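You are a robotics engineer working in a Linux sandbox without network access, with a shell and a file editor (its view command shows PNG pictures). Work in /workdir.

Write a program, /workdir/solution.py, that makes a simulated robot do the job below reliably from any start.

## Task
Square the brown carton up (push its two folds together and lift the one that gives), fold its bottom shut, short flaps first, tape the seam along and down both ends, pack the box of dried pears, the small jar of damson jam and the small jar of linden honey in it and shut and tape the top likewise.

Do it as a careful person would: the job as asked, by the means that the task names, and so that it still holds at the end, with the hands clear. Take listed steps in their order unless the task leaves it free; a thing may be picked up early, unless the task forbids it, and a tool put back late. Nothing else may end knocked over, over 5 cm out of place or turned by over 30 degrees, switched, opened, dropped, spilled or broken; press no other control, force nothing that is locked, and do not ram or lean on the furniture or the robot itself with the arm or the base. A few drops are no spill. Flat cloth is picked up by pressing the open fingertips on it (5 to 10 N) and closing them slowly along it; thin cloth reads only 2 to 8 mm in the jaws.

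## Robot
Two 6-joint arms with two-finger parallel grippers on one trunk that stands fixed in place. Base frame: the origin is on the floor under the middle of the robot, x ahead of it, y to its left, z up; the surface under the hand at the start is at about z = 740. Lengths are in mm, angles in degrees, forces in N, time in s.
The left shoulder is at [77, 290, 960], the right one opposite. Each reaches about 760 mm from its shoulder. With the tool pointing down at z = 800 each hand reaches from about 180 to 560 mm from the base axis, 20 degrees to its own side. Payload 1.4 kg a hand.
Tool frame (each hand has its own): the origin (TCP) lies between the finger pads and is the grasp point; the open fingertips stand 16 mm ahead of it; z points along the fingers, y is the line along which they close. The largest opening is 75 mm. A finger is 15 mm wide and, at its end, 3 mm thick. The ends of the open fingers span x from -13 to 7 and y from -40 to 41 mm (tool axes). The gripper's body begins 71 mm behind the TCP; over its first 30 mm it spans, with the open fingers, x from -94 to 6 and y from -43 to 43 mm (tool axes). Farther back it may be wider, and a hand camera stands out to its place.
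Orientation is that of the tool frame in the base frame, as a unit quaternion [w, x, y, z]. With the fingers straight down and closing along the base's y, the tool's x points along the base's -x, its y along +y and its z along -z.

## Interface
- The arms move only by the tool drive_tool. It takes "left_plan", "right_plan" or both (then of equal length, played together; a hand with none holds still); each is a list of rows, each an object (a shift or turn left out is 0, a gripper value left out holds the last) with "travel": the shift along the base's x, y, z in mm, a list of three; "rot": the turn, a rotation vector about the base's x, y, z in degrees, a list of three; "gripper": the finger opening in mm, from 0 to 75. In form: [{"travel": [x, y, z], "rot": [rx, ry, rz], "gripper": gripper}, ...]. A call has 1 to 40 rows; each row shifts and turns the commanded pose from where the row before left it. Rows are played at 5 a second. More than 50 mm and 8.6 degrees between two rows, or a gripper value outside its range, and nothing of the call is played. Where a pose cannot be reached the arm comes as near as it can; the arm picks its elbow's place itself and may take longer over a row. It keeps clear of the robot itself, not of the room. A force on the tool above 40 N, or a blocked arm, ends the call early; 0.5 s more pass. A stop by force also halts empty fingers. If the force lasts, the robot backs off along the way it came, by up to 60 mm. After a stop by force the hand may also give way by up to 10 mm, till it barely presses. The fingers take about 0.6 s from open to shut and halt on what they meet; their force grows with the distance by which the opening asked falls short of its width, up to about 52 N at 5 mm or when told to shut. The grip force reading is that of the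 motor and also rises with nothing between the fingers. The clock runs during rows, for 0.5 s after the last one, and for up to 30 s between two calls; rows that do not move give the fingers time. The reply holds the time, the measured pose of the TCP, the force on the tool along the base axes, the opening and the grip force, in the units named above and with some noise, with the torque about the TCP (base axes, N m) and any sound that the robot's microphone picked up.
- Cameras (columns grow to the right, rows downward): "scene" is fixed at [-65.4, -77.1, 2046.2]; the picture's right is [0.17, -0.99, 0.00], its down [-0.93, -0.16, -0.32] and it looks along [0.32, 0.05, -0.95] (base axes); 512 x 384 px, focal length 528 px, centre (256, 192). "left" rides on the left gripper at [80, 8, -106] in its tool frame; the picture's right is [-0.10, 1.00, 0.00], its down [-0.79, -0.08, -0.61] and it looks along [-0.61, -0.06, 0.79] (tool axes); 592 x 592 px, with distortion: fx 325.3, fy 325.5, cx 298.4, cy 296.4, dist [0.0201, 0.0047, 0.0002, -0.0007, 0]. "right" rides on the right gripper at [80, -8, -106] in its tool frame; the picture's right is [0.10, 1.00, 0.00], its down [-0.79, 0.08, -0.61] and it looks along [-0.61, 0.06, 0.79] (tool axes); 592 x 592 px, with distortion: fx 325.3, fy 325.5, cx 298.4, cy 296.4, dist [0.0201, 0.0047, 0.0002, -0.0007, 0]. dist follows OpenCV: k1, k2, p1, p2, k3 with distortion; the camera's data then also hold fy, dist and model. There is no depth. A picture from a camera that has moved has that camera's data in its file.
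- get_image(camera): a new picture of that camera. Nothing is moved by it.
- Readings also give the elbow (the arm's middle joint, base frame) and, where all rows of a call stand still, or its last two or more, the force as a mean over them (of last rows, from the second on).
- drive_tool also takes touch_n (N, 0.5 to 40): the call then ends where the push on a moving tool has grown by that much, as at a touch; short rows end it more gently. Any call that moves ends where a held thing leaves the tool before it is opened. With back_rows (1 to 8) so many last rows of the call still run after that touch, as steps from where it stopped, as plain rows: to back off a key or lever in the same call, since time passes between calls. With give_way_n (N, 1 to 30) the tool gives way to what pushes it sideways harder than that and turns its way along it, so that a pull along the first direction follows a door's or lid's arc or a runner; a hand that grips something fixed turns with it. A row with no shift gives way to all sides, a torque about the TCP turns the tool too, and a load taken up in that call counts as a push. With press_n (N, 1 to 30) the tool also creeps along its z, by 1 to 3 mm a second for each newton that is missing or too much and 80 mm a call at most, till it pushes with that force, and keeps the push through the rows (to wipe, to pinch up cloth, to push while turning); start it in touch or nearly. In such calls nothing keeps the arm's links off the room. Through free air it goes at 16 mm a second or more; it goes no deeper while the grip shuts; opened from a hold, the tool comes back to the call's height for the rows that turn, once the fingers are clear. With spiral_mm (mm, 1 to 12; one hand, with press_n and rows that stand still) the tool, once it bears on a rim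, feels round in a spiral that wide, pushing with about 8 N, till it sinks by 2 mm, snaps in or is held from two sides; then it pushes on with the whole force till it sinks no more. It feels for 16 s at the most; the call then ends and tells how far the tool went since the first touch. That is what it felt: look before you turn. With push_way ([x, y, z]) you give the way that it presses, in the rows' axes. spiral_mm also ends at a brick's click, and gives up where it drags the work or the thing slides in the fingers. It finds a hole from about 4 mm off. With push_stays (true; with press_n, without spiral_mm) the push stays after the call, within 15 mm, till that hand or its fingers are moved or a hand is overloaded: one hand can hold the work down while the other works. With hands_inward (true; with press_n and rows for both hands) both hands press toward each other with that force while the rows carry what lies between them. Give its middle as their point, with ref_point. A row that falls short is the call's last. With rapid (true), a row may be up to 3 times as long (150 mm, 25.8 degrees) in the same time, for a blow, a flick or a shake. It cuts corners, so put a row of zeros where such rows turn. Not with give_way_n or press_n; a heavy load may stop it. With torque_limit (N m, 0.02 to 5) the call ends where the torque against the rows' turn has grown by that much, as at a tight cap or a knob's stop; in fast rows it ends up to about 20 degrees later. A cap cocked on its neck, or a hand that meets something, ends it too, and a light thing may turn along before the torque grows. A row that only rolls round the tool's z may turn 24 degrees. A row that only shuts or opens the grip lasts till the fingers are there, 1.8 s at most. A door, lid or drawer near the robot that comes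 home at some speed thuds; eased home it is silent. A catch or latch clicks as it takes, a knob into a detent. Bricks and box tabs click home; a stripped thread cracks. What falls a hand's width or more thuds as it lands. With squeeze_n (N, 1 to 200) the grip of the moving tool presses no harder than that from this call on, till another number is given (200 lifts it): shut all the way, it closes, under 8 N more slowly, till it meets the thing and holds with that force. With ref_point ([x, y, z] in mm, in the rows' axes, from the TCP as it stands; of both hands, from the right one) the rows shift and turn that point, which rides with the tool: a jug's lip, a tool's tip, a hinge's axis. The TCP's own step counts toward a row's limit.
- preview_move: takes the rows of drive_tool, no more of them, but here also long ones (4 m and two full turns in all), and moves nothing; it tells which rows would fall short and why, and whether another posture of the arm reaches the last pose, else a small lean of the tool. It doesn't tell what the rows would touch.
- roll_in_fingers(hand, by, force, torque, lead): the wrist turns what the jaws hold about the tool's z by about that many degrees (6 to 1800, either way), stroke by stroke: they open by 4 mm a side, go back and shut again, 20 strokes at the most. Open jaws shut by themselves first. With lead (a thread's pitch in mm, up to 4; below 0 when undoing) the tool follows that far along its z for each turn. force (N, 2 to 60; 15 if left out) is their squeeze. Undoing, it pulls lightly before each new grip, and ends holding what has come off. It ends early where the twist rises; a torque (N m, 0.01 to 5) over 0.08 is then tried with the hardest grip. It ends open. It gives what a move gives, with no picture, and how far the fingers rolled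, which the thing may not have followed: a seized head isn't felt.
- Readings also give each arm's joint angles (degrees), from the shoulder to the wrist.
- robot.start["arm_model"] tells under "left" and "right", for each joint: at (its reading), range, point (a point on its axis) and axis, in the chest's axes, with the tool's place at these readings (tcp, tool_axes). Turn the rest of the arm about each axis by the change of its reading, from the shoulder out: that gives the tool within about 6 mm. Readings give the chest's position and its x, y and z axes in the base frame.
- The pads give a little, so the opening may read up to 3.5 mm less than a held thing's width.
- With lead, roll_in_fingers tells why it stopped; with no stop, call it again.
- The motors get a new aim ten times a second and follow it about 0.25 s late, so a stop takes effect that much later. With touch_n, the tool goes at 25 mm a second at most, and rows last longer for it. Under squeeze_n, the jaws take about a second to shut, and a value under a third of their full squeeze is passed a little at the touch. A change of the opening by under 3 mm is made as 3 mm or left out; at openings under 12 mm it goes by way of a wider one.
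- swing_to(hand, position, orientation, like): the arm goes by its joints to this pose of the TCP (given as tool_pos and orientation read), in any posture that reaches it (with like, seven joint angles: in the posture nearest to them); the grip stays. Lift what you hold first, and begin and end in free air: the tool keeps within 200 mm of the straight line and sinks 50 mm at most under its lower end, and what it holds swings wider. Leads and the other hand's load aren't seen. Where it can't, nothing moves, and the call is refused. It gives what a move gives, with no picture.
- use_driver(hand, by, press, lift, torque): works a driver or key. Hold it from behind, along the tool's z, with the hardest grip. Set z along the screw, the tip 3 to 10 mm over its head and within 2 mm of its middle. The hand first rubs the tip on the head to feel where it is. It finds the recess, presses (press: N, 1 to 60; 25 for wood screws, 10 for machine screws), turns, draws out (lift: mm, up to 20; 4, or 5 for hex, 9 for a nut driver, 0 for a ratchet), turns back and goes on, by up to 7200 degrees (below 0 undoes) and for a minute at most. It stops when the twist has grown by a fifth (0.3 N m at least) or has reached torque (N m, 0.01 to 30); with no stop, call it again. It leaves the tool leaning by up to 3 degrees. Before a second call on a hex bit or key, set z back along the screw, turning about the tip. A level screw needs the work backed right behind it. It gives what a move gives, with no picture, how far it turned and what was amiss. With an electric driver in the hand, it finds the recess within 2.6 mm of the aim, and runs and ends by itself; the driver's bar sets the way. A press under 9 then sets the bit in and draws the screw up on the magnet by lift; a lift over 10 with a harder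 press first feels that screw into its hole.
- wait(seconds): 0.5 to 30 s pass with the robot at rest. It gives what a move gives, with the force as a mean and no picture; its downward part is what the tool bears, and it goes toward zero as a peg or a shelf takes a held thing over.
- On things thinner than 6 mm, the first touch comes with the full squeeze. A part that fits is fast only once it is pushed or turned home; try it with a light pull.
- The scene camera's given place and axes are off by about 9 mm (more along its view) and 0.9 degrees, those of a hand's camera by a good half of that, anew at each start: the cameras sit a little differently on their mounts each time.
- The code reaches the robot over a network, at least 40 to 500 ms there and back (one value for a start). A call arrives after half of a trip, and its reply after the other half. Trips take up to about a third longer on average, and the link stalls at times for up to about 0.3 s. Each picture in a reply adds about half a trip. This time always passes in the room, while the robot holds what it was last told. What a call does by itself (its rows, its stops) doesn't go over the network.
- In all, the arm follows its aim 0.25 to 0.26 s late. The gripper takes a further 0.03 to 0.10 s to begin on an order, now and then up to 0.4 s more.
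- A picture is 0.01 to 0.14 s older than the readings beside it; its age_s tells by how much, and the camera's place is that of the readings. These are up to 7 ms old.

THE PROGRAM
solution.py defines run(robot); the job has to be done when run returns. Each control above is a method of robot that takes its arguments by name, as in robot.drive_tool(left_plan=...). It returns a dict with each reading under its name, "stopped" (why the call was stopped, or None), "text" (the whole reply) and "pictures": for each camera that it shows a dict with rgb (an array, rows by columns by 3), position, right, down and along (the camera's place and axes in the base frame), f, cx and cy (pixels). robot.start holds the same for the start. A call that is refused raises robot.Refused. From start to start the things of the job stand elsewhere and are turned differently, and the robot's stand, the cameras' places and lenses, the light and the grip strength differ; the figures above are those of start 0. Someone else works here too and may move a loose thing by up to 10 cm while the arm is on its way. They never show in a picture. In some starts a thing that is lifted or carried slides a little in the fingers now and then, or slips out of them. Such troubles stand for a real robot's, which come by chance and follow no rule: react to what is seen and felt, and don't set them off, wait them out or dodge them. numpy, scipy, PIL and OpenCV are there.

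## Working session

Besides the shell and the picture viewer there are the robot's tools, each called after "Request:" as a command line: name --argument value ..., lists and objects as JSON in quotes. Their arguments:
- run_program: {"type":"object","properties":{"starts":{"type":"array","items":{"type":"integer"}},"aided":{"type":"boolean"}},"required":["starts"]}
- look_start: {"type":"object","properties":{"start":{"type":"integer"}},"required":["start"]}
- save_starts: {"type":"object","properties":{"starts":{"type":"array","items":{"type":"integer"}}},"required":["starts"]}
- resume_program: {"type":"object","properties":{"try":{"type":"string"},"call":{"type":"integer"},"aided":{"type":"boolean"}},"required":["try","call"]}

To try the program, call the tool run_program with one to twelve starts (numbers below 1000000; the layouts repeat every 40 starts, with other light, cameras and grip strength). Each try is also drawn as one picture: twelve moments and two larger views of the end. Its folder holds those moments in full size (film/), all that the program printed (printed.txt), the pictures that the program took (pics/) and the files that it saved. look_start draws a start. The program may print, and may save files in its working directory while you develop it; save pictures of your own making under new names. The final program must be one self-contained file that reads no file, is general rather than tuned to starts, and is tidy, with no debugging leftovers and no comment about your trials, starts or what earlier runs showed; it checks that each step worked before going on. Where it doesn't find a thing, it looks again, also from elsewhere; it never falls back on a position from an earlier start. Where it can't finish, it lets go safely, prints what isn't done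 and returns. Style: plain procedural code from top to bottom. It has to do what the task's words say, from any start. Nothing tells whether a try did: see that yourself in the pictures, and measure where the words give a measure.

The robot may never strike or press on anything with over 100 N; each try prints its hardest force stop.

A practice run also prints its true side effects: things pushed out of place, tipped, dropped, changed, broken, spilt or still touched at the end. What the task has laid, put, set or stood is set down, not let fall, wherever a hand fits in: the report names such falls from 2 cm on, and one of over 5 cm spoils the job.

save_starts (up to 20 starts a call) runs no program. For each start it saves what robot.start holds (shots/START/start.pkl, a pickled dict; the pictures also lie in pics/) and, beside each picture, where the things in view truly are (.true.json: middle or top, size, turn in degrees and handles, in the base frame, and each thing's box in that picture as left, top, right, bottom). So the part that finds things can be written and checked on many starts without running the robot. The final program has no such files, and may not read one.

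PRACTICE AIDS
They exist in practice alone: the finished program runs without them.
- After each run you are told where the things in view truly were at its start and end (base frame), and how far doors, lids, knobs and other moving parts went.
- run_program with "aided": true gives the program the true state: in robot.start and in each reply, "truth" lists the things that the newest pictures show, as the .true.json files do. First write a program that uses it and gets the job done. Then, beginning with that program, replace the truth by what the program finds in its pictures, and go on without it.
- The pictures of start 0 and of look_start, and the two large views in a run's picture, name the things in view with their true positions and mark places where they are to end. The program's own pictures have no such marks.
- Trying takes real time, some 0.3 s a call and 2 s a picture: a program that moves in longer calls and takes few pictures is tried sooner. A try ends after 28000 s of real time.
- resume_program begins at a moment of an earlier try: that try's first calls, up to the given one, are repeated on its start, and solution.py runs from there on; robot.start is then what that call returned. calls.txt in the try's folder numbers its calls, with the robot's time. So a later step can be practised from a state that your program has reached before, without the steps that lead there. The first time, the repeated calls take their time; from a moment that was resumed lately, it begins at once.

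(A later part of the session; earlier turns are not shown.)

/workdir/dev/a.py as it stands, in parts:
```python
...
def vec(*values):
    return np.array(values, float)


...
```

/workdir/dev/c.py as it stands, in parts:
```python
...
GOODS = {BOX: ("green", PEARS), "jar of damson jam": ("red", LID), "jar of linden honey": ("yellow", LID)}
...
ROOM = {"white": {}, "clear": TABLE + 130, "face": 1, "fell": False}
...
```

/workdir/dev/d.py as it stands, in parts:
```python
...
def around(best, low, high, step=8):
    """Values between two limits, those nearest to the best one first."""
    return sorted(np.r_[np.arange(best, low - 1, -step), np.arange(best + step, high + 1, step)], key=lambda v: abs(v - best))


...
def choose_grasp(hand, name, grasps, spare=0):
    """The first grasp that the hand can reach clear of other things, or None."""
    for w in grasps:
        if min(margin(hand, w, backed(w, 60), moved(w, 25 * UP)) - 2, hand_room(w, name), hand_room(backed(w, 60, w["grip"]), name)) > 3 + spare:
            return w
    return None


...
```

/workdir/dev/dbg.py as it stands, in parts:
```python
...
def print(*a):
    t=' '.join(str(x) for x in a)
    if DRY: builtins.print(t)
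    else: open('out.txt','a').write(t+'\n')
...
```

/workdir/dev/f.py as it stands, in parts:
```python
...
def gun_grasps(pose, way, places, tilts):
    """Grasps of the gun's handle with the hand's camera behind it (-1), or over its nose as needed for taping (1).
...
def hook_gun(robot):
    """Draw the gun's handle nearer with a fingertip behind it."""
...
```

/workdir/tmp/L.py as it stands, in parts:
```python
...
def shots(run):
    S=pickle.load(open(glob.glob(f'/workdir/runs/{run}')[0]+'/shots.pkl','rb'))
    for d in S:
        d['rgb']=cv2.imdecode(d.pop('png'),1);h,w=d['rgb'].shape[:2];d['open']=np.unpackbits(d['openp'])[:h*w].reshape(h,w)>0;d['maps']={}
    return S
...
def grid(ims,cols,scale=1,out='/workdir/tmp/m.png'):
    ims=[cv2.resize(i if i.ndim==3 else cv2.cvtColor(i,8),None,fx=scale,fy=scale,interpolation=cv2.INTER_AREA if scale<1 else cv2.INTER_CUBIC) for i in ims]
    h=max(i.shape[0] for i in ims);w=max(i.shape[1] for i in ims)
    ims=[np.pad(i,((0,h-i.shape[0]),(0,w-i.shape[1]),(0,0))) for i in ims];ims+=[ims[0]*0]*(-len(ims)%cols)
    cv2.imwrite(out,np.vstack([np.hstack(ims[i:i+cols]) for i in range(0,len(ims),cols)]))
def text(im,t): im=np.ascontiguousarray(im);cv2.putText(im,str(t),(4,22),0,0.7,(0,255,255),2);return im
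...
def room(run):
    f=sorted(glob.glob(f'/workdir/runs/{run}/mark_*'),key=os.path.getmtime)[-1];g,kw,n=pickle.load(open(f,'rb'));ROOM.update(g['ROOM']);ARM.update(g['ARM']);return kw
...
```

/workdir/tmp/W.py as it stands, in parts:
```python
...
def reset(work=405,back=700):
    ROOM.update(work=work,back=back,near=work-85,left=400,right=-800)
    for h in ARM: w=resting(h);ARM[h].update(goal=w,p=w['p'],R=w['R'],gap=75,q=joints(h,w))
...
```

```bash
cd /workdir; cat dev/e.py
```

```text
# ---------------------------------------------------------------- standing the carton up and folding its flaps

HINGE = {False: 171.0, True: 105.0}                  # height of the upper long flaps' folds: bottom up, upright
OPEN, CREASED, FOLDED, SHUT = (0, 0, 0, 0), (0, 25, 0, 25), (50, 88, 50, 88), (90, 90, 90, 90)
ALONG = {1: -52, -1: 30}                             # where along the seam the hands hold the left and right long flap shut


def work_pose():
    """Where the carton stands to be folded and taped: its seam points at the left shoulder."""
    return vec(ROOM["work"], -70, -55)


def stand_up(robot):
    """Pinch the upper bottom flap of the lying tube, lift it onto its far edge and ease it down on its top flaps."""
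    pose, goal = square_up(robot), work_pose()
    start, end = spot_of(pose, 121 * Y), spot_of(goal, -73 * Y)

    def arc(tilt, way, dip, lift=0, depth=12, opening=None):
        A = turn(UP, 90 + np.interp(way, (0.3, 1), (pose[2], goal[2])))
        tip = (1 - way) * start + way * end + A @ turn(Y, tilt) @ vec(depth - 241, 0, 145.5) + lift * UP
        return at(tip, A @ turn(Y, dip) @ frame(X, -Y), opening)

    path = first_fit("right", ([arc(0, 0, dip, 8, -14, 60), arc(0, 0, dip), arc(15, 0.03, dip), arc(30, 0.15, max(dip, 40))]
                               for dip in (35, 42, 49)), 3)
    travel(robot, right=path[0], left=resting("left"))
    go(robot, right=path[1], speed=50, exact=True)
    if grip(robot, "right", 0, 30) < 0.9:
        raise Trouble("the upper flap was not taken hold of")
    go(robot, right=path[2:] + [arc(45, 0.35, 49), arc(56, 0.6, 55, 7), arc(56, 1, 56, 7)], speed=60, spin=20)
    go(robot, right=arc(56, 1, 56, -3), speed=20)
    grip(robot, "right", 13)
    go(robot, right=[arc(tilt, 1, dip, 0, 20) for tilt, dip in ((56, 56), (68, 62), (79, 67), (90, 70))], speed=45)
    grip(robot, "right", 40)
    go(robot, right=backed(ARM["right"]["goal"], 50), speed=60)
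    dbg('stood')
    look_standing(robot, False, OPEN, goal)


def look_standing(robot, upright, flaps, guess=None):
    """The pose of the standing carton; the views are kept for further checks."""
    guess = ROOM["carton"] if guess is None else guess
    for aside in (-20, 0, 20):
        ROOM["views"] = look(robot, spot_of(guess, 0.8 * HINGE[upright] * UP), 420, 56, None, aside, TABLE + HINGE[upright] + 100)
        seen = find_standing(ROOM["views"], guess, flaps, upright)
        if seen is not None:
            ROOM["carton"] = seen
            return seen
    raise Trouble("the carton was not found again")


def shift_carton(robot, upright, flaps, goal, slack=0):
    """Slide the open carton by its right long flap until it stands at a goal; gives its pose."""
    pose, top = look_standing(robot, upright, flaps), HINGE[upright] + 70
    for attempt in range(5):
        error = vec(*(goal - pose)[:2], wrap(goal[2] - pose[2], 180))
        if length(error[:2]) < 13 + slack + 3 * attempt and abs(error[2]) < 4 + slack + attempt:
            return goal - error
        path = first_fit("right", ([at(spot_of(p, (20, -72, top - 24)), tool(p[2] + 180, dip)) for p in np.linspace(goal - error, goal, 6)]
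                                   for dip in around(90, 50, 114)), 12)
        travel(robot, TABLE + top + 30, right=moved(path[0], 40 * UP, 50), left=resting("left"))
        go(robot, right=path[0], speed=60, exact=True)
        grip(robot, "right", 0)
        go(robot, right=dragging(path, upright) + path[-1:], speed=60, spin=20)
        dbg('shifted')
        grip(robot, "right", 40)
        go(robot, right=moved(path[-1], 40 * UP), speed=80)
        pose = look_standing(robot, upright, flaps, goal)
    raise Trouble("the carton could not be slid into place")


def shove_round(robot, course, left_tip):
    """Turn the carton with a finger on either of two opposite walls; it can follow the course only across these walls."""
    face = np.trunc(left_tip / (100, 70, 999))
    outs = [turn(UP, p[2]) @ face for p in course]
    for i, out in enumerate(outs[1:]):
        course[i + 1, :2] = course[i, :2] + 0.3 * out[:2] * ((course[-1] - course[i]) @ out)

    def options(hand):
        s = SIDE[hand]
        spots = [spot_of(p, vec(s, s, 1) * (left_tip + 12 * face)) for p in course]
        for lean, aside in itertools.product(around(0, -16, 40), (40, 25, 10, 0)):
            path = [at(spot, turn(np.cross(outward(hand, spot), UP), lean) @ tool(0.75 * wrap(bearing(out) - 90) + s * aside, 90),
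                       0, -2.5 * s * out, -22 * UP) for spot, out in zip(spots, outs)]
            before, after = moved(path[0], 20 * s * outs[0]), moved(path[-1], 15 * s * outs[-1])
            yield [moved(before, 55 * UP, 0), before] + path + [moved(path[-1]), after, moved(after, 55 * UP)]

    follow_paths(robot, {hand: first_fit(hand, options(hand)) for hand in ARM}, TABLE + left_tip[2] + 40)


def turn_carton(robot, upright, goal):
    """Turn and slide the shut carton until it stands at a goal: by its top while it is empty, else by its walls."""
    pose, top = look_standing(robot, upright, SHUT), HINGE[upright] + BOARD
    for attempt in range(11):
        away, angle = length((goal - pose)[:2]), goal[2] - pose[2]
        if away < 15 + 2 * attempt and abs(angle) < 4 + attempt:
            return pose
        way, by_walls = np.copysign(1, angle), upright and away < 40 and abs(angle) > 4 + attempt
        holds = ((-66 * way, 74), (104, 42 * way)) if by_walls else ((-80, 53), (80, 53))
        tips = [vec(s * along, s * aside, top) for along, aside in holds for s in (1, -1)]
        # The arms keep clear of each other while the left fingertip stays within 62 degrees of the carton's left.
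        room, tip = max(((wrap(62 - way * (bearing(tip) + pose[2] - 90) + 53) - 53, tip) for tip in tips), key=lambda option: option[0])
        step = 0 if upright and not by_walls else way * min(abs(angle), room, 70)
        course = np.linspace(pose, (*goal[:2], pose[2] + step), 7)
        if by_walls:
            shove_round(robot, course, tip)
        else:
            steer(robot, course, tip if step else (90 * turn(UP, -pose[2]) @ Y).clip((-80, -53, top), (80, 53, top)), press=5 + 4 * upright)
        pose = look_standing(robot, upright, SHUT, course[-1])
    raise Trouble("the carton could not be turned")


def crease_short(robot, pose, hinge, end):
    """Bend a short flap in a pinch, as a push on a new fold would shove or flatten the carton."""
    def pinch(angle, reach=44, opening=None, force=0):
        F = turn(UP, pose[2]) @ turn(Y, -end * angle)
        return at(spot_of(pose, (100 * end, -6, hinge - 4)) + F @ vec(2 * end, 0, reach), F @ tool(90, 64), opening, -force * UP)

    travel(robot, TABLE + hinge + 105, right=pinch(0, 95, 45), left=resting("left"))
    go(robot, right=pinch(0), speed=60, exact=True)
    if grip(robot, "right", 0) < 0.9:
        raise Trouble("a short flap was not taken hold of")
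    dbg('pinched',ARM['right']['gap'])
    go(robot, right=[pinch(angle, force=3) for angle in (8, 22, 38, 54)], spin=16)
    pause(robot, 4)
    go(robot, right=[pinch(42), pinch(30)], spin=16)
    grip(robot, "right", 25)
    go(robot, right=pinch(25, 100), speed=70)


def on_short(pose, hinge, end, angle, reach=55, force=0):
    """A fingertip on the outside of the near (-1) or far (1) short flap."""
    F = turn(UP, pose[2]) @ turn(Y, -end * angle)
    more = np.clip(angle / 70, 0, 1)
    R = tool(pose[2] + 112 + 26 * more, 33 + 7 * more, 65 + 37 * more) if end > 0 else tool(pose[2], 38 + 12 * max(more, hinge == HINGE[True]))
    return at(spot_of(pose, (100 * end, -8 - 8 * end, hinge - 4)) + F @ vec(7 * end, 0, reach), R, 0 if end > 0 else 72, -end * force * F @ X)


def on_long(pose, hinge, side, along, angle, force=0, reach=None):
    """A fingertip on the outside of the left (1) or right (-1) long flap."""
    F = turn(UP, pose[2]) @ turn(X, side * angle)
    R = tool(pose[2] - 28, 54 if hinge == HINGE[True] else 38, -20) if side > 0 else tool(pose[2] + 90, 82 - max(angle, 0) / 5, 90)
    tip = vec(0, 8 * side, reach or np.interp(angle, (50, 90), (56, 50)))
    return at(spot_of(pose, (along, 70 * side, hinge)) + F @ tip, R, 0, -side * force * F @ Y)


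def astride(pose, hinge, angle, opening, up, inside, force=0, along=-68):
    """The left fingers either side of the left long flap, the inner one on the near short flap."""
    F = turn(UP, pose[2]) @ turn(X, angle)
    return at(spot_of(pose, (along, 70, hinge)) + F @ vec(0, -inside, up), F @ tool(0, 24), opening, -force * UP, (0, -opening / 2, 16))


def against(holder, w):
    """A step in which one hand pushes while the other holds the carton against it."""
    held = ARM[holder]["goal"]
    return {hand: moved(held, push=held["push"] * UP - 0.8 * w["push"] * (X + Y)) if hand == holder else w for hand in ARM}


def push_long(robot, pose, hinge, side, along, angle, end):
    """Push a long flap on from an angle, never far ahead of where it has got to, and the harder the more it lags."""
    hand, holder = tuple(ARM)[::side]
    force = 2
    for _ in range(16):
        aim = min(angle + 14, end + 8)
        both(robot, against(holder, on_long(pose, hinge, side, along, aim, force)), speed=40)
        _, out, up = turn(UP, -pose[2]) @ (where(hand) - spot_of(pose, (0, 70 * side, hinge)))
        reached = bearing((up, -side * out)) + 8
        if reached > end:
            dbg('pushed',round(force,1))
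            return
        angle, force = max(angle, reached), np.clip(force + 0.2 * (aim - reached), 0, 12)
    raise Trouble("a long flap did not fold")


def fold_shorts(robot, pose, hinge):
    """Fold both short flaps in, and bend the left long flap over their edges in a pinch, to keep them down."""
    def shorts(*how):
        return {"left": on_short(pose, hinge, -1, *how), "right": on_short(pose, hinge, 1, *how)}

    travel(robot, TABLE + hinge + 100, **shorts(-20, 58))
    both(robot, *[shorts(angle, 55, force) for angle, force in ((-3, 0), (20, 0), (45, 3), (80, 4), (110, 4))], speed=40)
    dbg('shorts')
    pause(robot, 3)
    both(robot, shorts(97, 48, 3), speed=40)
    go(robot, left=[on_short(pose, hinge, -1, 60), on_short(pose, hinge, -1, 25, 85), astride(pose, hinge, 0, 50, 90, 14)], speed=80)
    go(robot, left=astride(pose, hinge, 0, 50, 50, 14), speed=60, exact=True)
    go(robot, left=[astride(pose, hinge, *step) for step in ((10, 50, 25, 13), (12, 50, -2, 14, 3), (25, 30, 2, 10, 3), (35, 10, 4, 4, 3),
                                                           (42, 0, 7, 0, 3), (48, 0, 8, 0, 4))], speed=30, spin=12)
    dbg('rolled')
    if ARM["left"]["gap"] < 0.9:
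        raise Trouble("the left long flap was not taken hold of")
    pause(robot, 3)


def shut_right(robot, pose, hinge, pinched):
    """Let go of the far short flap and push the right long flap shut, at first across from the left hand if that pinches."""
    go(robot, right=[on_short(pose, hinge, 1, 70, 48), on_short(pose, hinge, 1, 10, 70)], speed=60)
    travel(robot, TABLE + hinge + 100, right=on_long(pose, hinge, -1, -35 if pinched else ALONG[-1], -20))
    dbg('beside')
    if pinched:
        go(robot, left=astride(pose, hinge, 40, 0, 8, 0, 5), spin=12)
        push_long(robot, pose, hinge, -1, -35, -8, 58)
        go(robot, right=[on_long(pose, hinge, -1, *step) for step in ((-35, 50), (-35, 12), (ALONG[-1], 12))], speed=50)
    push_long(robot, pose, hinge, -1, ALONG[-1], 30 if pinched else -8, 82)
    both(robot, against("left", on_long(pose, hinge, -1, ALONG[-1], 94, 10)), speed=40)
    dbg('right shut')


def fold_flaps(robot, pose, upright, right, left):
    """Press all four flaps shut for a while, going on from the angles that the right and the left long flap have."""
    hinge = HINGE[upright]
    if right > 40 or left > 16:
        path = [on_long(pose, hinge, -1, ALONG[-1], angle, force) if right > 40 else on_short(pose, hinge, 1, angle, 48, force / 3)
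                for angle, force in ((20, 0), (50, 0), (75, 4), (95, 10))]
        travel(robot, TABLE + hinge + 100, right=path[0], left=resting("left"))
        go(robot, right=path, speed=40)
    else:
        fold_shorts(robot, pose, hinge)
        # A taped bottom holds the carton askew, so that the right flap gets past the short ones only once they lie flat.
        if not upright:
            shut_right(robot, pose, hinge, True)
        go(robot, left=astride(pose, hinge, 29, 0, 11, 0), spin=15)
        grip(robot, "left", 24)
        go(robot, left=[astride(pose, hinge, 26, 24, up, 10) for up in (14, 100)], speed=60)
        right, left = 0 if upright else 90, 22
    outside = [on_long(pose, hinge, 1, ALONG[1], left - 22, 0, reach) for reach in (92, 56)]
    travel(robot, TABLE + hinge + 88, False, left=outside[0])
    go(robot, left=outside[1], speed=60)
    dbg('out')
    push_long(robot, pose, hinge, 1, ALONG[1], left - 2, 82)
    both(robot, against("right", on_long(pose, hinge, 1, ALONG[1], 92, 9 if right > 40 else 15)), speed=40)
    dbg('left shut')
    if right <= 40:
        shut_right(robot, pose, hinge, False)
    pause(robot, 6)
    go(robot, **{hand: [on_long(pose, hinge, s, ALONG[s], angle) for angle in (85, 55, 20)] for hand, s in SIDE.items()}, speed=45)


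def fold(robot, upright):
    """Fold the flaps that are on top, the short ones first, so that they stay more than half shut."""
    for end in (1, -1):
        if ("creased", upright, end) not in ROOM:
            crease_short(robot, shift_carton(robot, upright, OPEN, work_pose(), 25), HINGE[upright], end)
            ROOM["creased", upright, end] = True
    if ("begun", upright) not in ROOM:
        pose = shift_carton(robot, upright, CREASED, work_pose())
        ROOM["begun", upright] = True
        fold_flaps(robot, pose, upright, 0, 0)
    for _ in range(3):
        pose = look_standing(robot, upright, FOLDED)
        angles = flap_angles(ROOM["views"], pose, HINGE[upright])
        dbg('flaps',angles)
        if min(angles) > 40:
            return
        fold_flaps(robot, shift_carton(robot, upright, CREASED, work_pose()) if angles[0] < 12 else pose, upright, *angles)
    raise Trouble("the long flaps do not stay folded")
```

```bash
cd /workdir; cat dev/dbg.py; cat tmp/t71.py; cat tmp/ed.py; cat tmp/L.py; cat tmp/W.py
```

```text
import os,time,pickle,sys,traceback,builtins
np.set_printoptions(precision=1,suppress=True,linewidth=170)
TR={};DRY=False;SHOTS=[]
class Spy:
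    def __init__(s,robot):
        s.r=robot;s.start=robot.start;s.Refused=robot.Refused;s.n=0;s.t=0;s.log=[];s.k=0
        s.upd(robot.start)
    def upd(s,r):
        if 'truth' in r:
            for t in TR.values(): t['old']=True
            for t in r['truth']: TR[t['name'].replace('brown carton ','')]=dict(t)
    def __getattr__(s,name):
        def f(**kw):
            r=getattr(s.r,name)(**kw);s.n+=1;s.upd(r)
            if 'time_s' in r:
                s.t=r['time_s']
                extra=[l for l in r['text'].split('\n') if not l.startswith(('left_','right_','chest','time_s','truth','stops so far')) and 'joints allow' not in l]
                if extra and not DRY: print('   !',s.n,' | '.join(extra)[:260])
            s.log.append((s.n,name,{k:v for k,v in r.items() if k!='pictures'},{h:dict(ARM[h]) for h in ARM}))
            return r
        return f
def tr():
    o=[]
    for n,t in TR.items():
        if t.get('old'): continue
        if n=='brown carton': o.insert(0,'C%s y%d t%s'%([int(x) for x in t['centre']],t['yaw'],t.get('tilt')))
        elif 'now' in t: o+=[''.join(w[0] for w in n.replace('back','K').split()[:2])+'%d'%t['now']]*(abs(t['now'])>2.5 and n not in('back wall','right wall') and not('bottom' in n and TR.get('brown carton',{'centre':[0,0,999]})['centre'][2]<800 and t['now']>88))
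    return ' '.join(sorted([x for x in o if x[2:]!='0'],key=lambda s:(s[0]!='C',s[1],s[0])))
_take=take
def take(robot,camera):
    v=_take(robot,camera)
    if not DRY:
        d={k:x for k,x in v.items() if not(isinstance(x,np.ndarray) and x.size>100) and k!='maps'}
        d.update(png=cv2.imencode('.png',v['rgb'])[1],openp=np.packbits(v['open']),n=robot.n,truth={k:dict(t) for k,t in TR.items()},arm={h:dict(ARM[h]) for h in ARM},by=[f.name for f in traceback.extract_stack()][-6:-1])
        SHOTS.append(d)
    return v
def snap(robot,label,cams=('scene',)):
    for c in cams:
        g=take(robot,c);robot.k+=1
        cv2.imwrite('s%02d_%s_%s.png'%(robot.k,label,c[0]),g['rgb'][:,:,::-1])
    print(robot.n,label,tr())
def st(h):
    a=ARM[h];g=a['goal'];f=lambda v:','.join('%d'%round(x) for x in v);return '%s e%s F%s g%.0f'%(h[0].upper(),f(where(h,g['spot'])-g['p']-g['R']@g['spot']),f(a['force']),a['gap'])
KEEP=['ARM','TR','ROOM']
def mark(robot,name,**kw):
    pause(robot,0.5);kw['t']=robot.t
    pickle.dump(({k:globals()[k] for k in KEEP if k in globals()},kw,robot.n),open('mark_%s.pkl'%name,'wb'));print('MARK',name,'call',robot.n,'t=%d'%robot.t,tr())
def restore(robot,path):
    g,kw,robot.n=pickle.load(open('/workdir/runs/'+path,'rb'))
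    for k in g: globals()[k].update(g[k])
    for h in ARM: ARM[h].setdefault('adrift',True)
    if not DRY and 'time_s' in robot.start: note(robot.start)
    return kw
def print(*a):
    t=' '.join(str(x) for x in a)
    if DRY: builtins.print(t)
    else: open('out.txt','a').write(t+'\n')
_run=globals().get('run')
def run(robot):
    robot=Spy(robot);ROBOT[:]=[robot]
    if 'time_s' in robot.start:
        note(robot.start)
        for h in ARM: ARM[h].update(aim=ARM[h]["read"],goal=at(where(h),ARM[h]["R"]))
    try: main(robot)
    except Exception: print(' '.join('%s line %d'%(f.name,f.lineno) for f in traceback.extract_tb(sys.exc_info()[2])),repr(sys.exc_info()[1]))
    print('END call',robot.n,'t=%d'%robot.t,'cpu=%d'%time.process_time())
    pickle.dump(robot.log,open('log.pkl','wb'));pickle.dump(SHOTS,open('shots.pkl','wb'))
def standing(sign=1):
    t=TR['brown carton'];W=turn(UP,t['yaw']);c=vec(*t['centre'])+sign*72*W[:,1];c[2]=0;return [c,W]
def resumed(robot):
    """find the mark that fits a resumed start"""
    import glob
    if DRY:
        f=sorted(glob.glob('/workdir/runs/*/mark_%s.pkl'%os.environ.get('M','*')),key=os.path.getmtime)[-1];kw=restore(robot,f[14:]);kw['name']=f.split('mark_')[1][:-4]
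        globals().update(find_standing=lambda v,g,f,u:(g,90,f),find_gun=lambda v:ROOM['gun'],find_good=lambda v,n,a=None:ROOM[n],settle=lambda *a:None,check_gun=lambda r:None,grip=lambda r,h,o,s=200:o or(21 if s==200 else 44));return kw
    if robot.start.get('time_s',1)==0: return None
    for f in sorted(glob.glob('/workdir/runs/*/mark_*.pkl'),key=os.path.getmtime)[::-1]:
        g,kw,n=pickle.load(open(f,'rb'))
        if 'ROOM' in g and all(length(g['ARM'][h]['read'][0]-robot.start[h+'_tool_pos'])<0.45 for h in ARM) and abs(kw.get('t',robot.start['time_s'])-robot.start['time_s'])<0.45:
            kw=restore(robot,f[14:]);kw['name']=f.split('mark_')[1][:-4];print('resumed',f[14:]);return kw
    raise Exception('no mark')
def dbg(*a): print(ROBOT[0].n,*a,st('left'),st('right'),tr())
ROBOT=[]
def tpose():
    t=TR['brown carton'];up=t['tilt']>45 and t['centre'][2]<830
    ws=[vec(*TR[n]['centre']) for n in('brown carton','back wall')];c=(ws[0]+ws[1])/2
    return vec(c[0],c[1],wrap(bearing(ws[1]-ws[0]),180)-90)
def true_standing(T):
    a,b=vec(*T['brown carton']['centre']),vec(*T['back wall']['centre']);c=(a+b)/2;up=c[2]<830;k='top' if up else 'bottom'
    yaw=wrap(T['brown carton']['yaw']+70,180)-70;W=turn(UP,yaw)
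    fl=[0]*4
    for n in('front','right','back','left'):
        t=T.get(f'{n} {k} flap')
        if t:
            s,m,_=W.T@(vec(*t['centre'])-c);i=(2 if m>0 else 0) if n in('front','back') else (1 if s>0 else 3);fl[i]=t['now']
    return vec(c[0],c[1],yaw),(bearing(b-a)-yaw)%180,vec(*fl),up
def gunerr(pose=None,hinge=0):
    if 'red tape gun' not in TR: return ''
    t=TR['red tape gun'];a=ARM['right']
    if pose is not None:
        p=true_standing(TR)[0];W=turn(UP,p[2]);c,h=(W.T@(vec(*x)-spot_of(p,hinge*UP)) for x in(t['centre'],t['handles'][0]));d=c-h
        return 'read %s true %s'%((turn(UP,-pose[2])@(where('right',ROOM['held'][0]+ROOM['held'][1]@ROLLER)-spot_of(pose,hinge*UP))).round(),(c+turn(Y,11-bearing(d[::2]))@vec(141.5,d[1]*1.52,-50.5)).round() if not t.get('old') else '-')
    if t.get('old'): return '-'
    c,h=(a['R'].T@(vec(*p)-a['p']) for p in(t['centre'],t['handles'][0]));return (c+(c-h)*141.5/93)[::2]
from L import *
import L
L.dbg_gun=lambda o:print([int(max(x[0] for x in o if x[-2:]==l)) for l in LIES],'%.2f'%(max(o)[1]/(max(o)[2]+1)),vec(*max(o)[2:]),end=' ')
def tst(V):
    t=V[0]['truth']['red tape gun'];t0=time.time();p=find_fallen_gun(V);print(len(V),p is not None,t['centre'],t['yaw'],t['tilt'],'%.0fs'%(time.time()-t0))
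room('085_start2');S=shots('085_start2');tst(S[-3:])
for r,n0 in ((16,307),(45,798),(6,380)):
    room('089_start%d'%r);V=[v for v in shots('089_start%d'%r) if v['n']>n0 and 'seek' in v['by'] and v['camera']=='right'];V=[v for v in V if v['truth']['red tape gun']['centre']==V[0]['truth']['red tape gun']['centre']]
    tst(V[:1]);tst(V[:4])
import sys
def sub(f,*pairs):
    p='/workdir/dev/'+f+'.py';s=open(p).read()
    for a,b in zip(pairs[::2],pairs[1::2]):
        if s.count(a)!=1: print('!!',f,s.count(a),'x',a[:70]);continue
        s=s.replace(a,b)
    open(p,'w').write(s)
def put(f,*defs):
    """replace (or append) top level functions"""
    import re
    p='/workdir/dev/'+f+'.py';s=open(p).read()
    for d in defs:
        d=d.strip('\n')+'\n';name=re.match(r'def (\w+)',d).group(1)
        m=re.search(r'^def %s\(.*?(?=^\n\n\S|\Z)'%name,s,re.S|re.M)
        s=s[:m.start()]+d+s[m.end():] if m else s.rstrip('\n')+'\n\n\n'+d
    open(p,'w').write(s)
def cut(f,*names):
    import re
    p='/workdir/dev/'+f+'.py';s=open(p).read()
    for name in names:
        s,n=re.subn(r'^def %s\(.*?(^\n\n(?=\S)|\Z)'%name,'',s,1,re.S|re.M)
        if not n: print('!! no',name)
    open(p,'w').write(s)
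# load dev modules for offline work:  from L import *
import os,glob,pickle,json,sys,time
for _f in 'abcdefgh':
    if os.path.exists(f'/workdir/dev/{_f}.py'): exec(compile(open(f'/workdir/dev/{_f}.py').read(),f'/workdir/dev/{_f}.py','exec'))
np.set_printoptions(precision=1,suppress=True,linewidth=170)
def shots(run):
    S=pickle.load(open(glob.glob(f'/workdir/runs/{run}')[0]+'/shots.pkl','rb'))
    for d in S:
        d['rgb']=cv2.imdecode(d.pop('png'),1);h,w=d['rgb'].shape[:2];d['open']=np.unpackbits(d['openp'])[:h*w].reshape(h,w)>0;d['maps']={}
    return S
def draw(view,solids,col=(0,255,0),im=None):
    im=view['rgb'][:,:,::-1].copy() if im is None else im
    for s in solids:
        p,d=pixels(view,s)
        if d.min()>10: cv2.polylines(im,[cv2.convexHull(np.int32(p*16))],True,col,1,cv2.LINE_AA,4)
    return im
def grid(ims,cols,scale=1,out='/workdir/tmp/m.png'):
    ims=[cv2.resize(i if i.ndim==3 else cv2.cvtColor(i,8),None,fx=scale,fy=scale,interpolation=cv2.INTER_AREA if scale<1 else cv2.INTER_CUBIC) for i in ims]
    h=max(i.shape[0] for i in ims);w=max(i.shape[1] for i in ims)
    ims=[np.pad(i,((0,h-i.shape[0]),(0,w-i.shape[1]),(0,0))) for i in ims];ims+=[ims[0]*0]*(-len(ims)%cols)
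    cv2.imwrite(out,np.vstack([np.hstack(ims[i:i+cols]) for i in range(0,len(ims),cols)]))
def text(im,t): im=np.ascontiguousarray(im);cv2.putText(im,str(t),(4,22),0,0.7,(0,255,255),2);return im
def surveyed(run):
    S=shots(run);ARM.update(S[min(13,len(S)-1)]['arm']);V=S[:12]
    for v in V: v['place'],v['axes']=camera_pose(v)
    return V,S[11]['truth']
def layout(s):
    T={}
    for c in('scene','left','right'):
        for t in json.load(open(f'/workdir/shots/{s}/pics/000_{c}.true.json'))['things']: T[t['name'].replace('brown carton ','')]=t
    return T
def surveyed(run,k=16):
    S=shots(run);ARM.update(S[min(k,len(S)-1)]['arm']);V=S[:16]
    L=pickle.load(open(glob.glob(f'/workdir/runs/{run}')[0]+'/log.pkl','rb'));ARM.update(L[-1][3])
    for v in V: v['place'],v['axes']=camera_pose(v)
    balance(V);return V,S
def room(run):
    f=sorted(glob.glob(f'/workdir/runs/{run}/mark_*'),key=os.path.getmtime)[-1];g,kw,n=pickle.load(open(f,'rb'));ROOM.update(g['ROOM']);ARM.update(g['ARM']);return kw
def true_standing(T):
    a,b=vec(*T['brown carton']['centre']),vec(*T['back wall']['centre']);c=(a+b)/2;up=c[2]<830;k='top' if up else 'bottom'
    yaw=wrap(T['brown carton']['yaw']+70,180)-70;W=turn(UP,yaw)
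    fl=[0]*4
    for n in('front','right','back','left'):
        t=T.get(f'{n} {k} flap')
        if t:
            s,m,_=W.T@(vec(*t['centre'])-c);i=(2 if m>0 else 0) if n in('front','back') else (1 if s>0 else 3);fl[i]=t['now']
    return vec(c[0],c[1],yaw),(bearing(b-a)-yaw)%180,vec(*fl),up
# offline sweep: run steps against an ideal robot, record margins per go() call
from L import *
import L,traceback
from scipy.spatial import cKDTree
REC=[];ALL=[0];GUNNED=[0]
def hull(o): return np.unique(np.vstack([(s[:,None]+s).reshape(-1,3)/2 for s in gripper_solids(o)+[BOOM]]+[MOTOR]),axis=0)
HG,HC=hull(22),hull(0)
GP=np.vstack([block(range(-153,-22,26),(-29,-7),(14,44)),drum(55,4,54)+vec(38,7.5,0),drum(12,2,56)[::3]+vec(141,-50,0),block(range(-20,141,20),(-45,-20),(0,))])
class Ideal:
    def __getattr__(s,n): return lambda **k: None
def armpts(h,w):
    P=links(h,joints(h,w))[0];return np.vstack([np.linspace(P[i],P[i+1],8) for i in (1,2,3,4)])
def mygo(robot,left=None,right=None,**k):
    paths={h:[w] if isinstance(w,dict) else list(w) for h,w in(('left',left),('right',right)) if w}
    n=max(map(len,paths.values()));P={h:[ARM[h]['goal']]+paths.get(h,[]) for h in ARM};P={h:p+p[-1:]*(n+1-len(p)) for h,p in P.items()}
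    m=np.full(7,999.)
    for i in range(n):
        for t in(0.33,0.67,1):
            w={h:between(P[h][i],P[h][i+1],t) for h in ARM};c={h:(HG if GUNNED[0] and h=='right' else HAND)@w[h]['R'].T+w[h]['p'] for h in ARM};a={h:armpts(h,w[h]) for h in ARM}
            d=lambda A,B:cKDTree(A).query(B)[0].min()
            al=np.vstack(list(c.values())+[L.EXTRA(w)]);al=al[(np.abs(al[:,1]+100)<350)&(al[:,2]<1040)]
            m=np.minimum(m,[margin('left',w['left']),margin('right',w['right']),d(c['left'],c['right']),min(d(a['left'],c['right'])-45,d(a['right'],c['left'])-45,d(a['left'],a['right'])-90),(ROOM['back']+0.65*(al[:,2]-TABLE)-al[:,0]).min() if len(al) else 999,min(np.hypot(a[h][:,0]+30,(np.abs(a[h][:,1])-40).clip(0)).min()-78 for h in ARM),d((GP@ROOM['held'][1].T+ROOM['held'][0])@w['right']['R'].T+w['right']['p'],HC@w['left']['R'].T+w['left']['p']) if GUNNED[0] else 999])
    for h in ARM: w=P[h][-1];ARM[h].update(goal=dict(w,grip=None),p=w['p'],R=w['R'],q=joints(h,w))
    f=[x for x in traceback.extract_stack() if '/dev/' in x.filename and x.name not in('both','travel','look','rest','follow')];REC.append(('%s:%d'%(f[-1].name,f[-1].lineno) if f else '-',m));return 'rip snap'
L.EXTRA=lambda w:np.zeros((0,3));L.go=mygo;L.pause=L.dbg=lambda *a:None;L.grip=lambda r,h,o,s=0:o or 3;L.take=lambda r,c:None
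def reset(work=405,back=700):
    ROOM.update(work=work,back=back,near=work-85,left=400,right=-800)
    for h in ARM: w=resting(h);ARM[h].update(goal=w,p=w['p'],R=w['R'],gap=75,q=joints(h,w))
def sweep(fn,cases,lim=(4,4,25,25,10,15,15)):
    R={}
    for c in cases:
        REC.clear()
        try: fn(*c)
        except Trouble as e: print(c,e) if str(e) not in R.setdefault(0,[]) else 0;R[0].append(str(e))
        for k,m in REC: R.setdefault(k,[]).append((m,c))
    R.pop(0,0)
    for k,v in R.items():
        M=np.array([m for m,c in v]);bad=['%s%s'%(n,v[M[:,i].argmin()][1]) for i,n in enumerate(('L','R','hh','arm','leaf','mast','gun')) if M[:,i].min()<lim[i]]
        (bad or ALL[0]) and print(k,M.min(0).round().astype(int),*bad)
```

```bash
cd /workdir/tmp; cat > t72.py <<'E'
from L import *
ims=[]
for r,n0 in ((6,380),(45,798),(16,307)):
    room('089_start%d'%r);V=[v for v in shots('089_start%d'%r) if v['n']>n0 and v['camera']=='right']
    t=V[-1]['truth']['red tape gun'];print(r,len(V),[(v['n'],v['truth']['red tape gun']['centre'],v['truth']['red tape gun']['yaw'],v['truth']['red tape gun']['tilt']) for v in V[::max(1,len(V)//4)]],ROOM['work'],ROOM['back'],ROOM['near'],ROOM['right'])
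    ims+=[text(v['rgb'][:,:,::-1],v['n']) for v in V if 'seek' in v['by']][:1]
grid(ims,3,0.7)
E
python3 t72.py; for s in 6 45 16; do grep -n -A7 -m1 "left the tool\|slipped" ../runs/089_start$s/out.txt | cut -c1-220|head -12; done
```

```text
6 31 [(392, [420.0, -307.0, 827.0], 89.0, 90), (420, [417.0, -407.0, 789.0], 89.0, 90), (460, [417.0, -407.0, 789.0], 89.0, 90), (484, [417.0, -407.0, 789.0], 89.0, 90), (517, [417.0, -407.0, 789.0], 89.0, 90)] 415 652.4154556859407 140.0 -800.0
45 13 [(810, [460.0, -434.0, 789.0], 119.0, 90), (824, [460.0, -434.0, 789.0], 119.0, 90), (854, [460.0, -434.0, 789.0], 119.0, 90), (864, [463.0, -433.0, 789.0], 122.0, 90), (872, [463.0, -433.0, 789.0], 122.0, 90)] 415 675.0003894745466 140.0 -800.0
16 7 [(317, [527.0, -582.0, 767.0], 137.0, 176), (324, [527.0, -583.0, 767.0], 137.0, 176), (328, [527.0, -583.0, 767.0], 137.0, 176), (331, [524.0, -589.0, 767.0], 136.0, 176), (345, [521.0, -594.0, 767.0], 135.0, 175), (348, [520.0, -597.0, 767.0], 135.0, 176), (351, [520.0, -597.0, 767.0], 135.0, 176)] 429.0 778.3948621612232 344.0 -800.0
69:   ! 380 stopped in row 9 (right hand): the held thing left the tool; the commanded pose is now the measured one
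70-Trouble in taping the other half of the bottom: a move was stopped (stopped in row 9 (right hand): the held thing left the tool; the commanded pose is now the measured one).
71-381 tape line 1709 lower_gun line 1684 go line 309 play line 269 L e0,-1,-3 F1,0,1 g55 R e0,0,0 F-1,0,1 g0 C[478, -6, 861] y125 t90 Kb90 fb90 lb90 rb90 lw87
72-fallen [(0.17, 1), (-0.01, 1), (-0.02, -1), (-0.19, -1)] [ 627.8 -411.8  164. ]
73-fallen [(2.41, -1), (1.71, 1), (-0.02, 1), (-0.06, -1)] [ 475.3 -347.2  107.8]
74-fallen [(1.18, 1), (0.05, -1), (0.0, 1), (0.0, -1)] [ 428.7 -414.9   70.3]
75-fallen [(1.55, 1), (0.02, -1), (-0.01, -1), (-0.03, 1)] [ 423.2 -399.7   75.2]
76-Trouble in taping the other half of the bottom: the gun could not be taken hold of.
6:   ! 95 stopped in row 7 (left hand): the held thing left the tool; the commanded pose is now the measured one
7-Trouble in making room: a move was stopped (stopped in row 7 (left hand): the held thing left the tool; the commanded pose is now the measured one).
8-96 make_room line 1133 park line 1117 go line 309 play line 269 L e1,1,0 F0,1,0 g0 R e-2,1,-2 F0,0,0 g0 C[378, -231, 742] y-99 t0
9-115 pick pears [531.  74. 105.] err [-2.7  4.1]
10-MARK m1 call 124 t=256 
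11-157 lying [411 -24 -91  91] 0.98  C[413, -27, 742] y-91 t0 lw90
12-168 stood L e-3,0,-1 F1,-1,1 g75 R e3,2,0 F1,1,-1 g40 C[347, -93, 861] y-55 t90 lw81
13-172 standing [412 -59 -55  81] 0.98 err [0.4 2.3 0.5] 
19:   ! 221 stopped in row 20 (left hand): the held thing left the tool; the commanded pose is now the measured one
20-223 rolled L e-1,-1,1 F-2,3,7 g3 R e-1,0,0 F0,0,1 g0 C[371, -117, 861] y-55 t90 Kb45 lb86 rb94 lw87
21-228 beside L e0,-1,3 F-1,0,7 g3 R e1,0,1 F1,0,1 g0 C[371, -117, 861] y-55 t90 Kb47 lb87 rb90 lw87
22-237 pushed 9.4 L e3,1,5 F1,1,4 g3 R e2,-2,-8 F1,-1,7 g0 C[383, -117, 862] y-53 t90 Kb39 fb65 lb88 rb87 Kt4 lw88
23-243 pushed 4.1 L e2,0,4 F1,-1,5 g3 R e5,1,6 F2,0,5 g0 C[380, -119, 861] y-54 t90 Kb39 fb76 lb89 rb88 lw88
24-244 right shut L e2,1,4 F-2,0,6 g3 R e4,0,1 F3,2,7 g0 C[379, -119, 861] y-54 t90 Kb39 fb87 lb89 rb89 lw88
25-249 out L e-2,2,0 F0,0,2 g0 R e2,-1,-1 F2,1,9 g0 C[376, -121, 861] y-54 t90 Kb25 fb90 lb90 rb90 ft3 lw88
26-256 pushed 7.1 L e-1,-1,1 F1,0,8 g0 R e2,-1,-1 F1,1,8 g0 C[376, -121, 861] y-54 t90 Kb90 fb90 lb90 rb90 ft3 lw88
```

View /workdir/tmp/m.png

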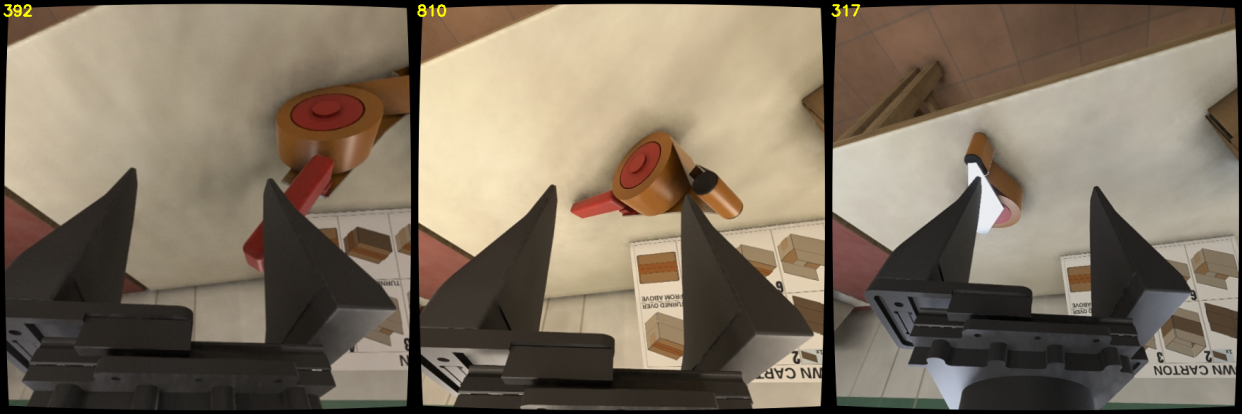

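```bash
cd /workdir/tmp; grep -n -A16 -m1 "right hand): the held thing left" ../runs/089_start16/out.txt | cut -c1-200; cat > t73.py <<'E'
from W import *
import L
room('089_start16');reset(429,778)
for n in GOODS: ROOM[n]=None
for face in (1,-1):
  ROOM['face']=face
  for r in (480,540,600,660):
    o=''
    for rel in range(0,360,15):
        p=vec(*(vec(60,-300)+r*vec(np.cos(-0.5),np.sin(-0.5))),rel-28.6);ROOM['gun']=p
        g=choose_grasp('right','gun',gun_grasps(p, -1, (-60, -80, -100), around(15, -15, 45, 6)) + gun_grasps(p, 1, (-52, -80), around(1, -23, 13, 6)))
        if g: o+='G';continue
        try: reset(429,778);hook_gun(None);o+='h'
        except Trouble: o+='.'
    print(face,r,o)
E
python3 t73.py
```

```text
36:   ! 307 heard: thud | stopped in row 9 (right hand): the held thing left the tool; the commanded pose is now the measured one
37-Trouble in taping one half of the bottom: a move was stopped (stopped in row 9 (right hand): the held thing left the tool; the commanded pose is now the measured one).
38-308 tape line 1707 raise_gun line 1612 go line 309 play line 269 L e2,-1,4 F0,1,0 g75 R e0,1,-1 F1,0,0 g0 C[378, -121, 861] y-53 t90 Kb52 fb52 lb87 rb87 lw88
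39-fallen [(0.0, 1), (0.0, -1), (-0.03, -1), (-0.03, 1)] [ 341.6 -144.1  178.5]
40-fallen [(0.45, -1), (0.32, 1), (0.17, -1), (-0.02, 1)] [ 544.4 -547.2  125.3]
41-fallen [(0.4, 1), (0.23, -1), (0.0, 1), (-0.02, -1)] [ 716.1 -783.   -18. ]
42-fallen [(0.0, 1), (0.0, -1), (-0.02, -1), (-0.09, 1)] [ 461.2 -722.9  188.1]
43-fallen [(0.41, -1), (0.0, 1), (0.0, -1), (-0.03, 1)] [ 523.7 -531.6  169.9]
44-Trouble in taping one half of the bottom: the gun was not found again.
45-331 tape line 1705 move_gun line 1588 seek line 973 L e-1,-1,1 F-1,-1,-2 g75 R e-3,-10,-2 F-1,0,1 g75 C[378, -121, 861] y-53 t90 Kb52 fb52 lb87 rb87 lw88
46-345 standing [439 -77 -51  87] 0.96 err [2.5 2.3 2.1] 
47-Trouble in taping one half of the bottom: the tape gun is out of reach.
48-354 tape line 1707 raise_gun line 1607 L e0,0,1 F2,1,1 g75 R e1,0,1 F2,0,2 g75 C[378, -121, 861] y-53 t90 Kb52 fb52 lb87 lw88
49-Trouble in taping one half of the bottom: the right hand finds no way to its work.
50-362 tape line 1705 move_gun line 1599 hook_gun line 1555 first_fit line 805 L e-4,1,-3 F1,0,0 g75 R e-2,-1,5 F1,-1,1 g75 C[378, -121, 861] y-53 t90 Kb52 fb52 lb87 lw88
51-FAILED taping one half of the bottom
52-END call 372 t=782 cpu=37
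1 480 GGGGGGGGGGGGGGGGGGGGGGGG
1 540 GGGGGhhhhhhhhhhhhGhGGGGG
1 600 GGGGhhhhhhhhhhhhhhhhGGGG
1 660 GGGhh..............hhGGG
-1 480 GGGGGGGGGGGGGGGGGGGGGGGG
-1 540 GGGGGGhhhhhhhhhhhhhhGGGG
-1 600 GGGGGhhhhhhhhhhhhhhhhGGG
-1 660 GGGGhh..............hhGG
```

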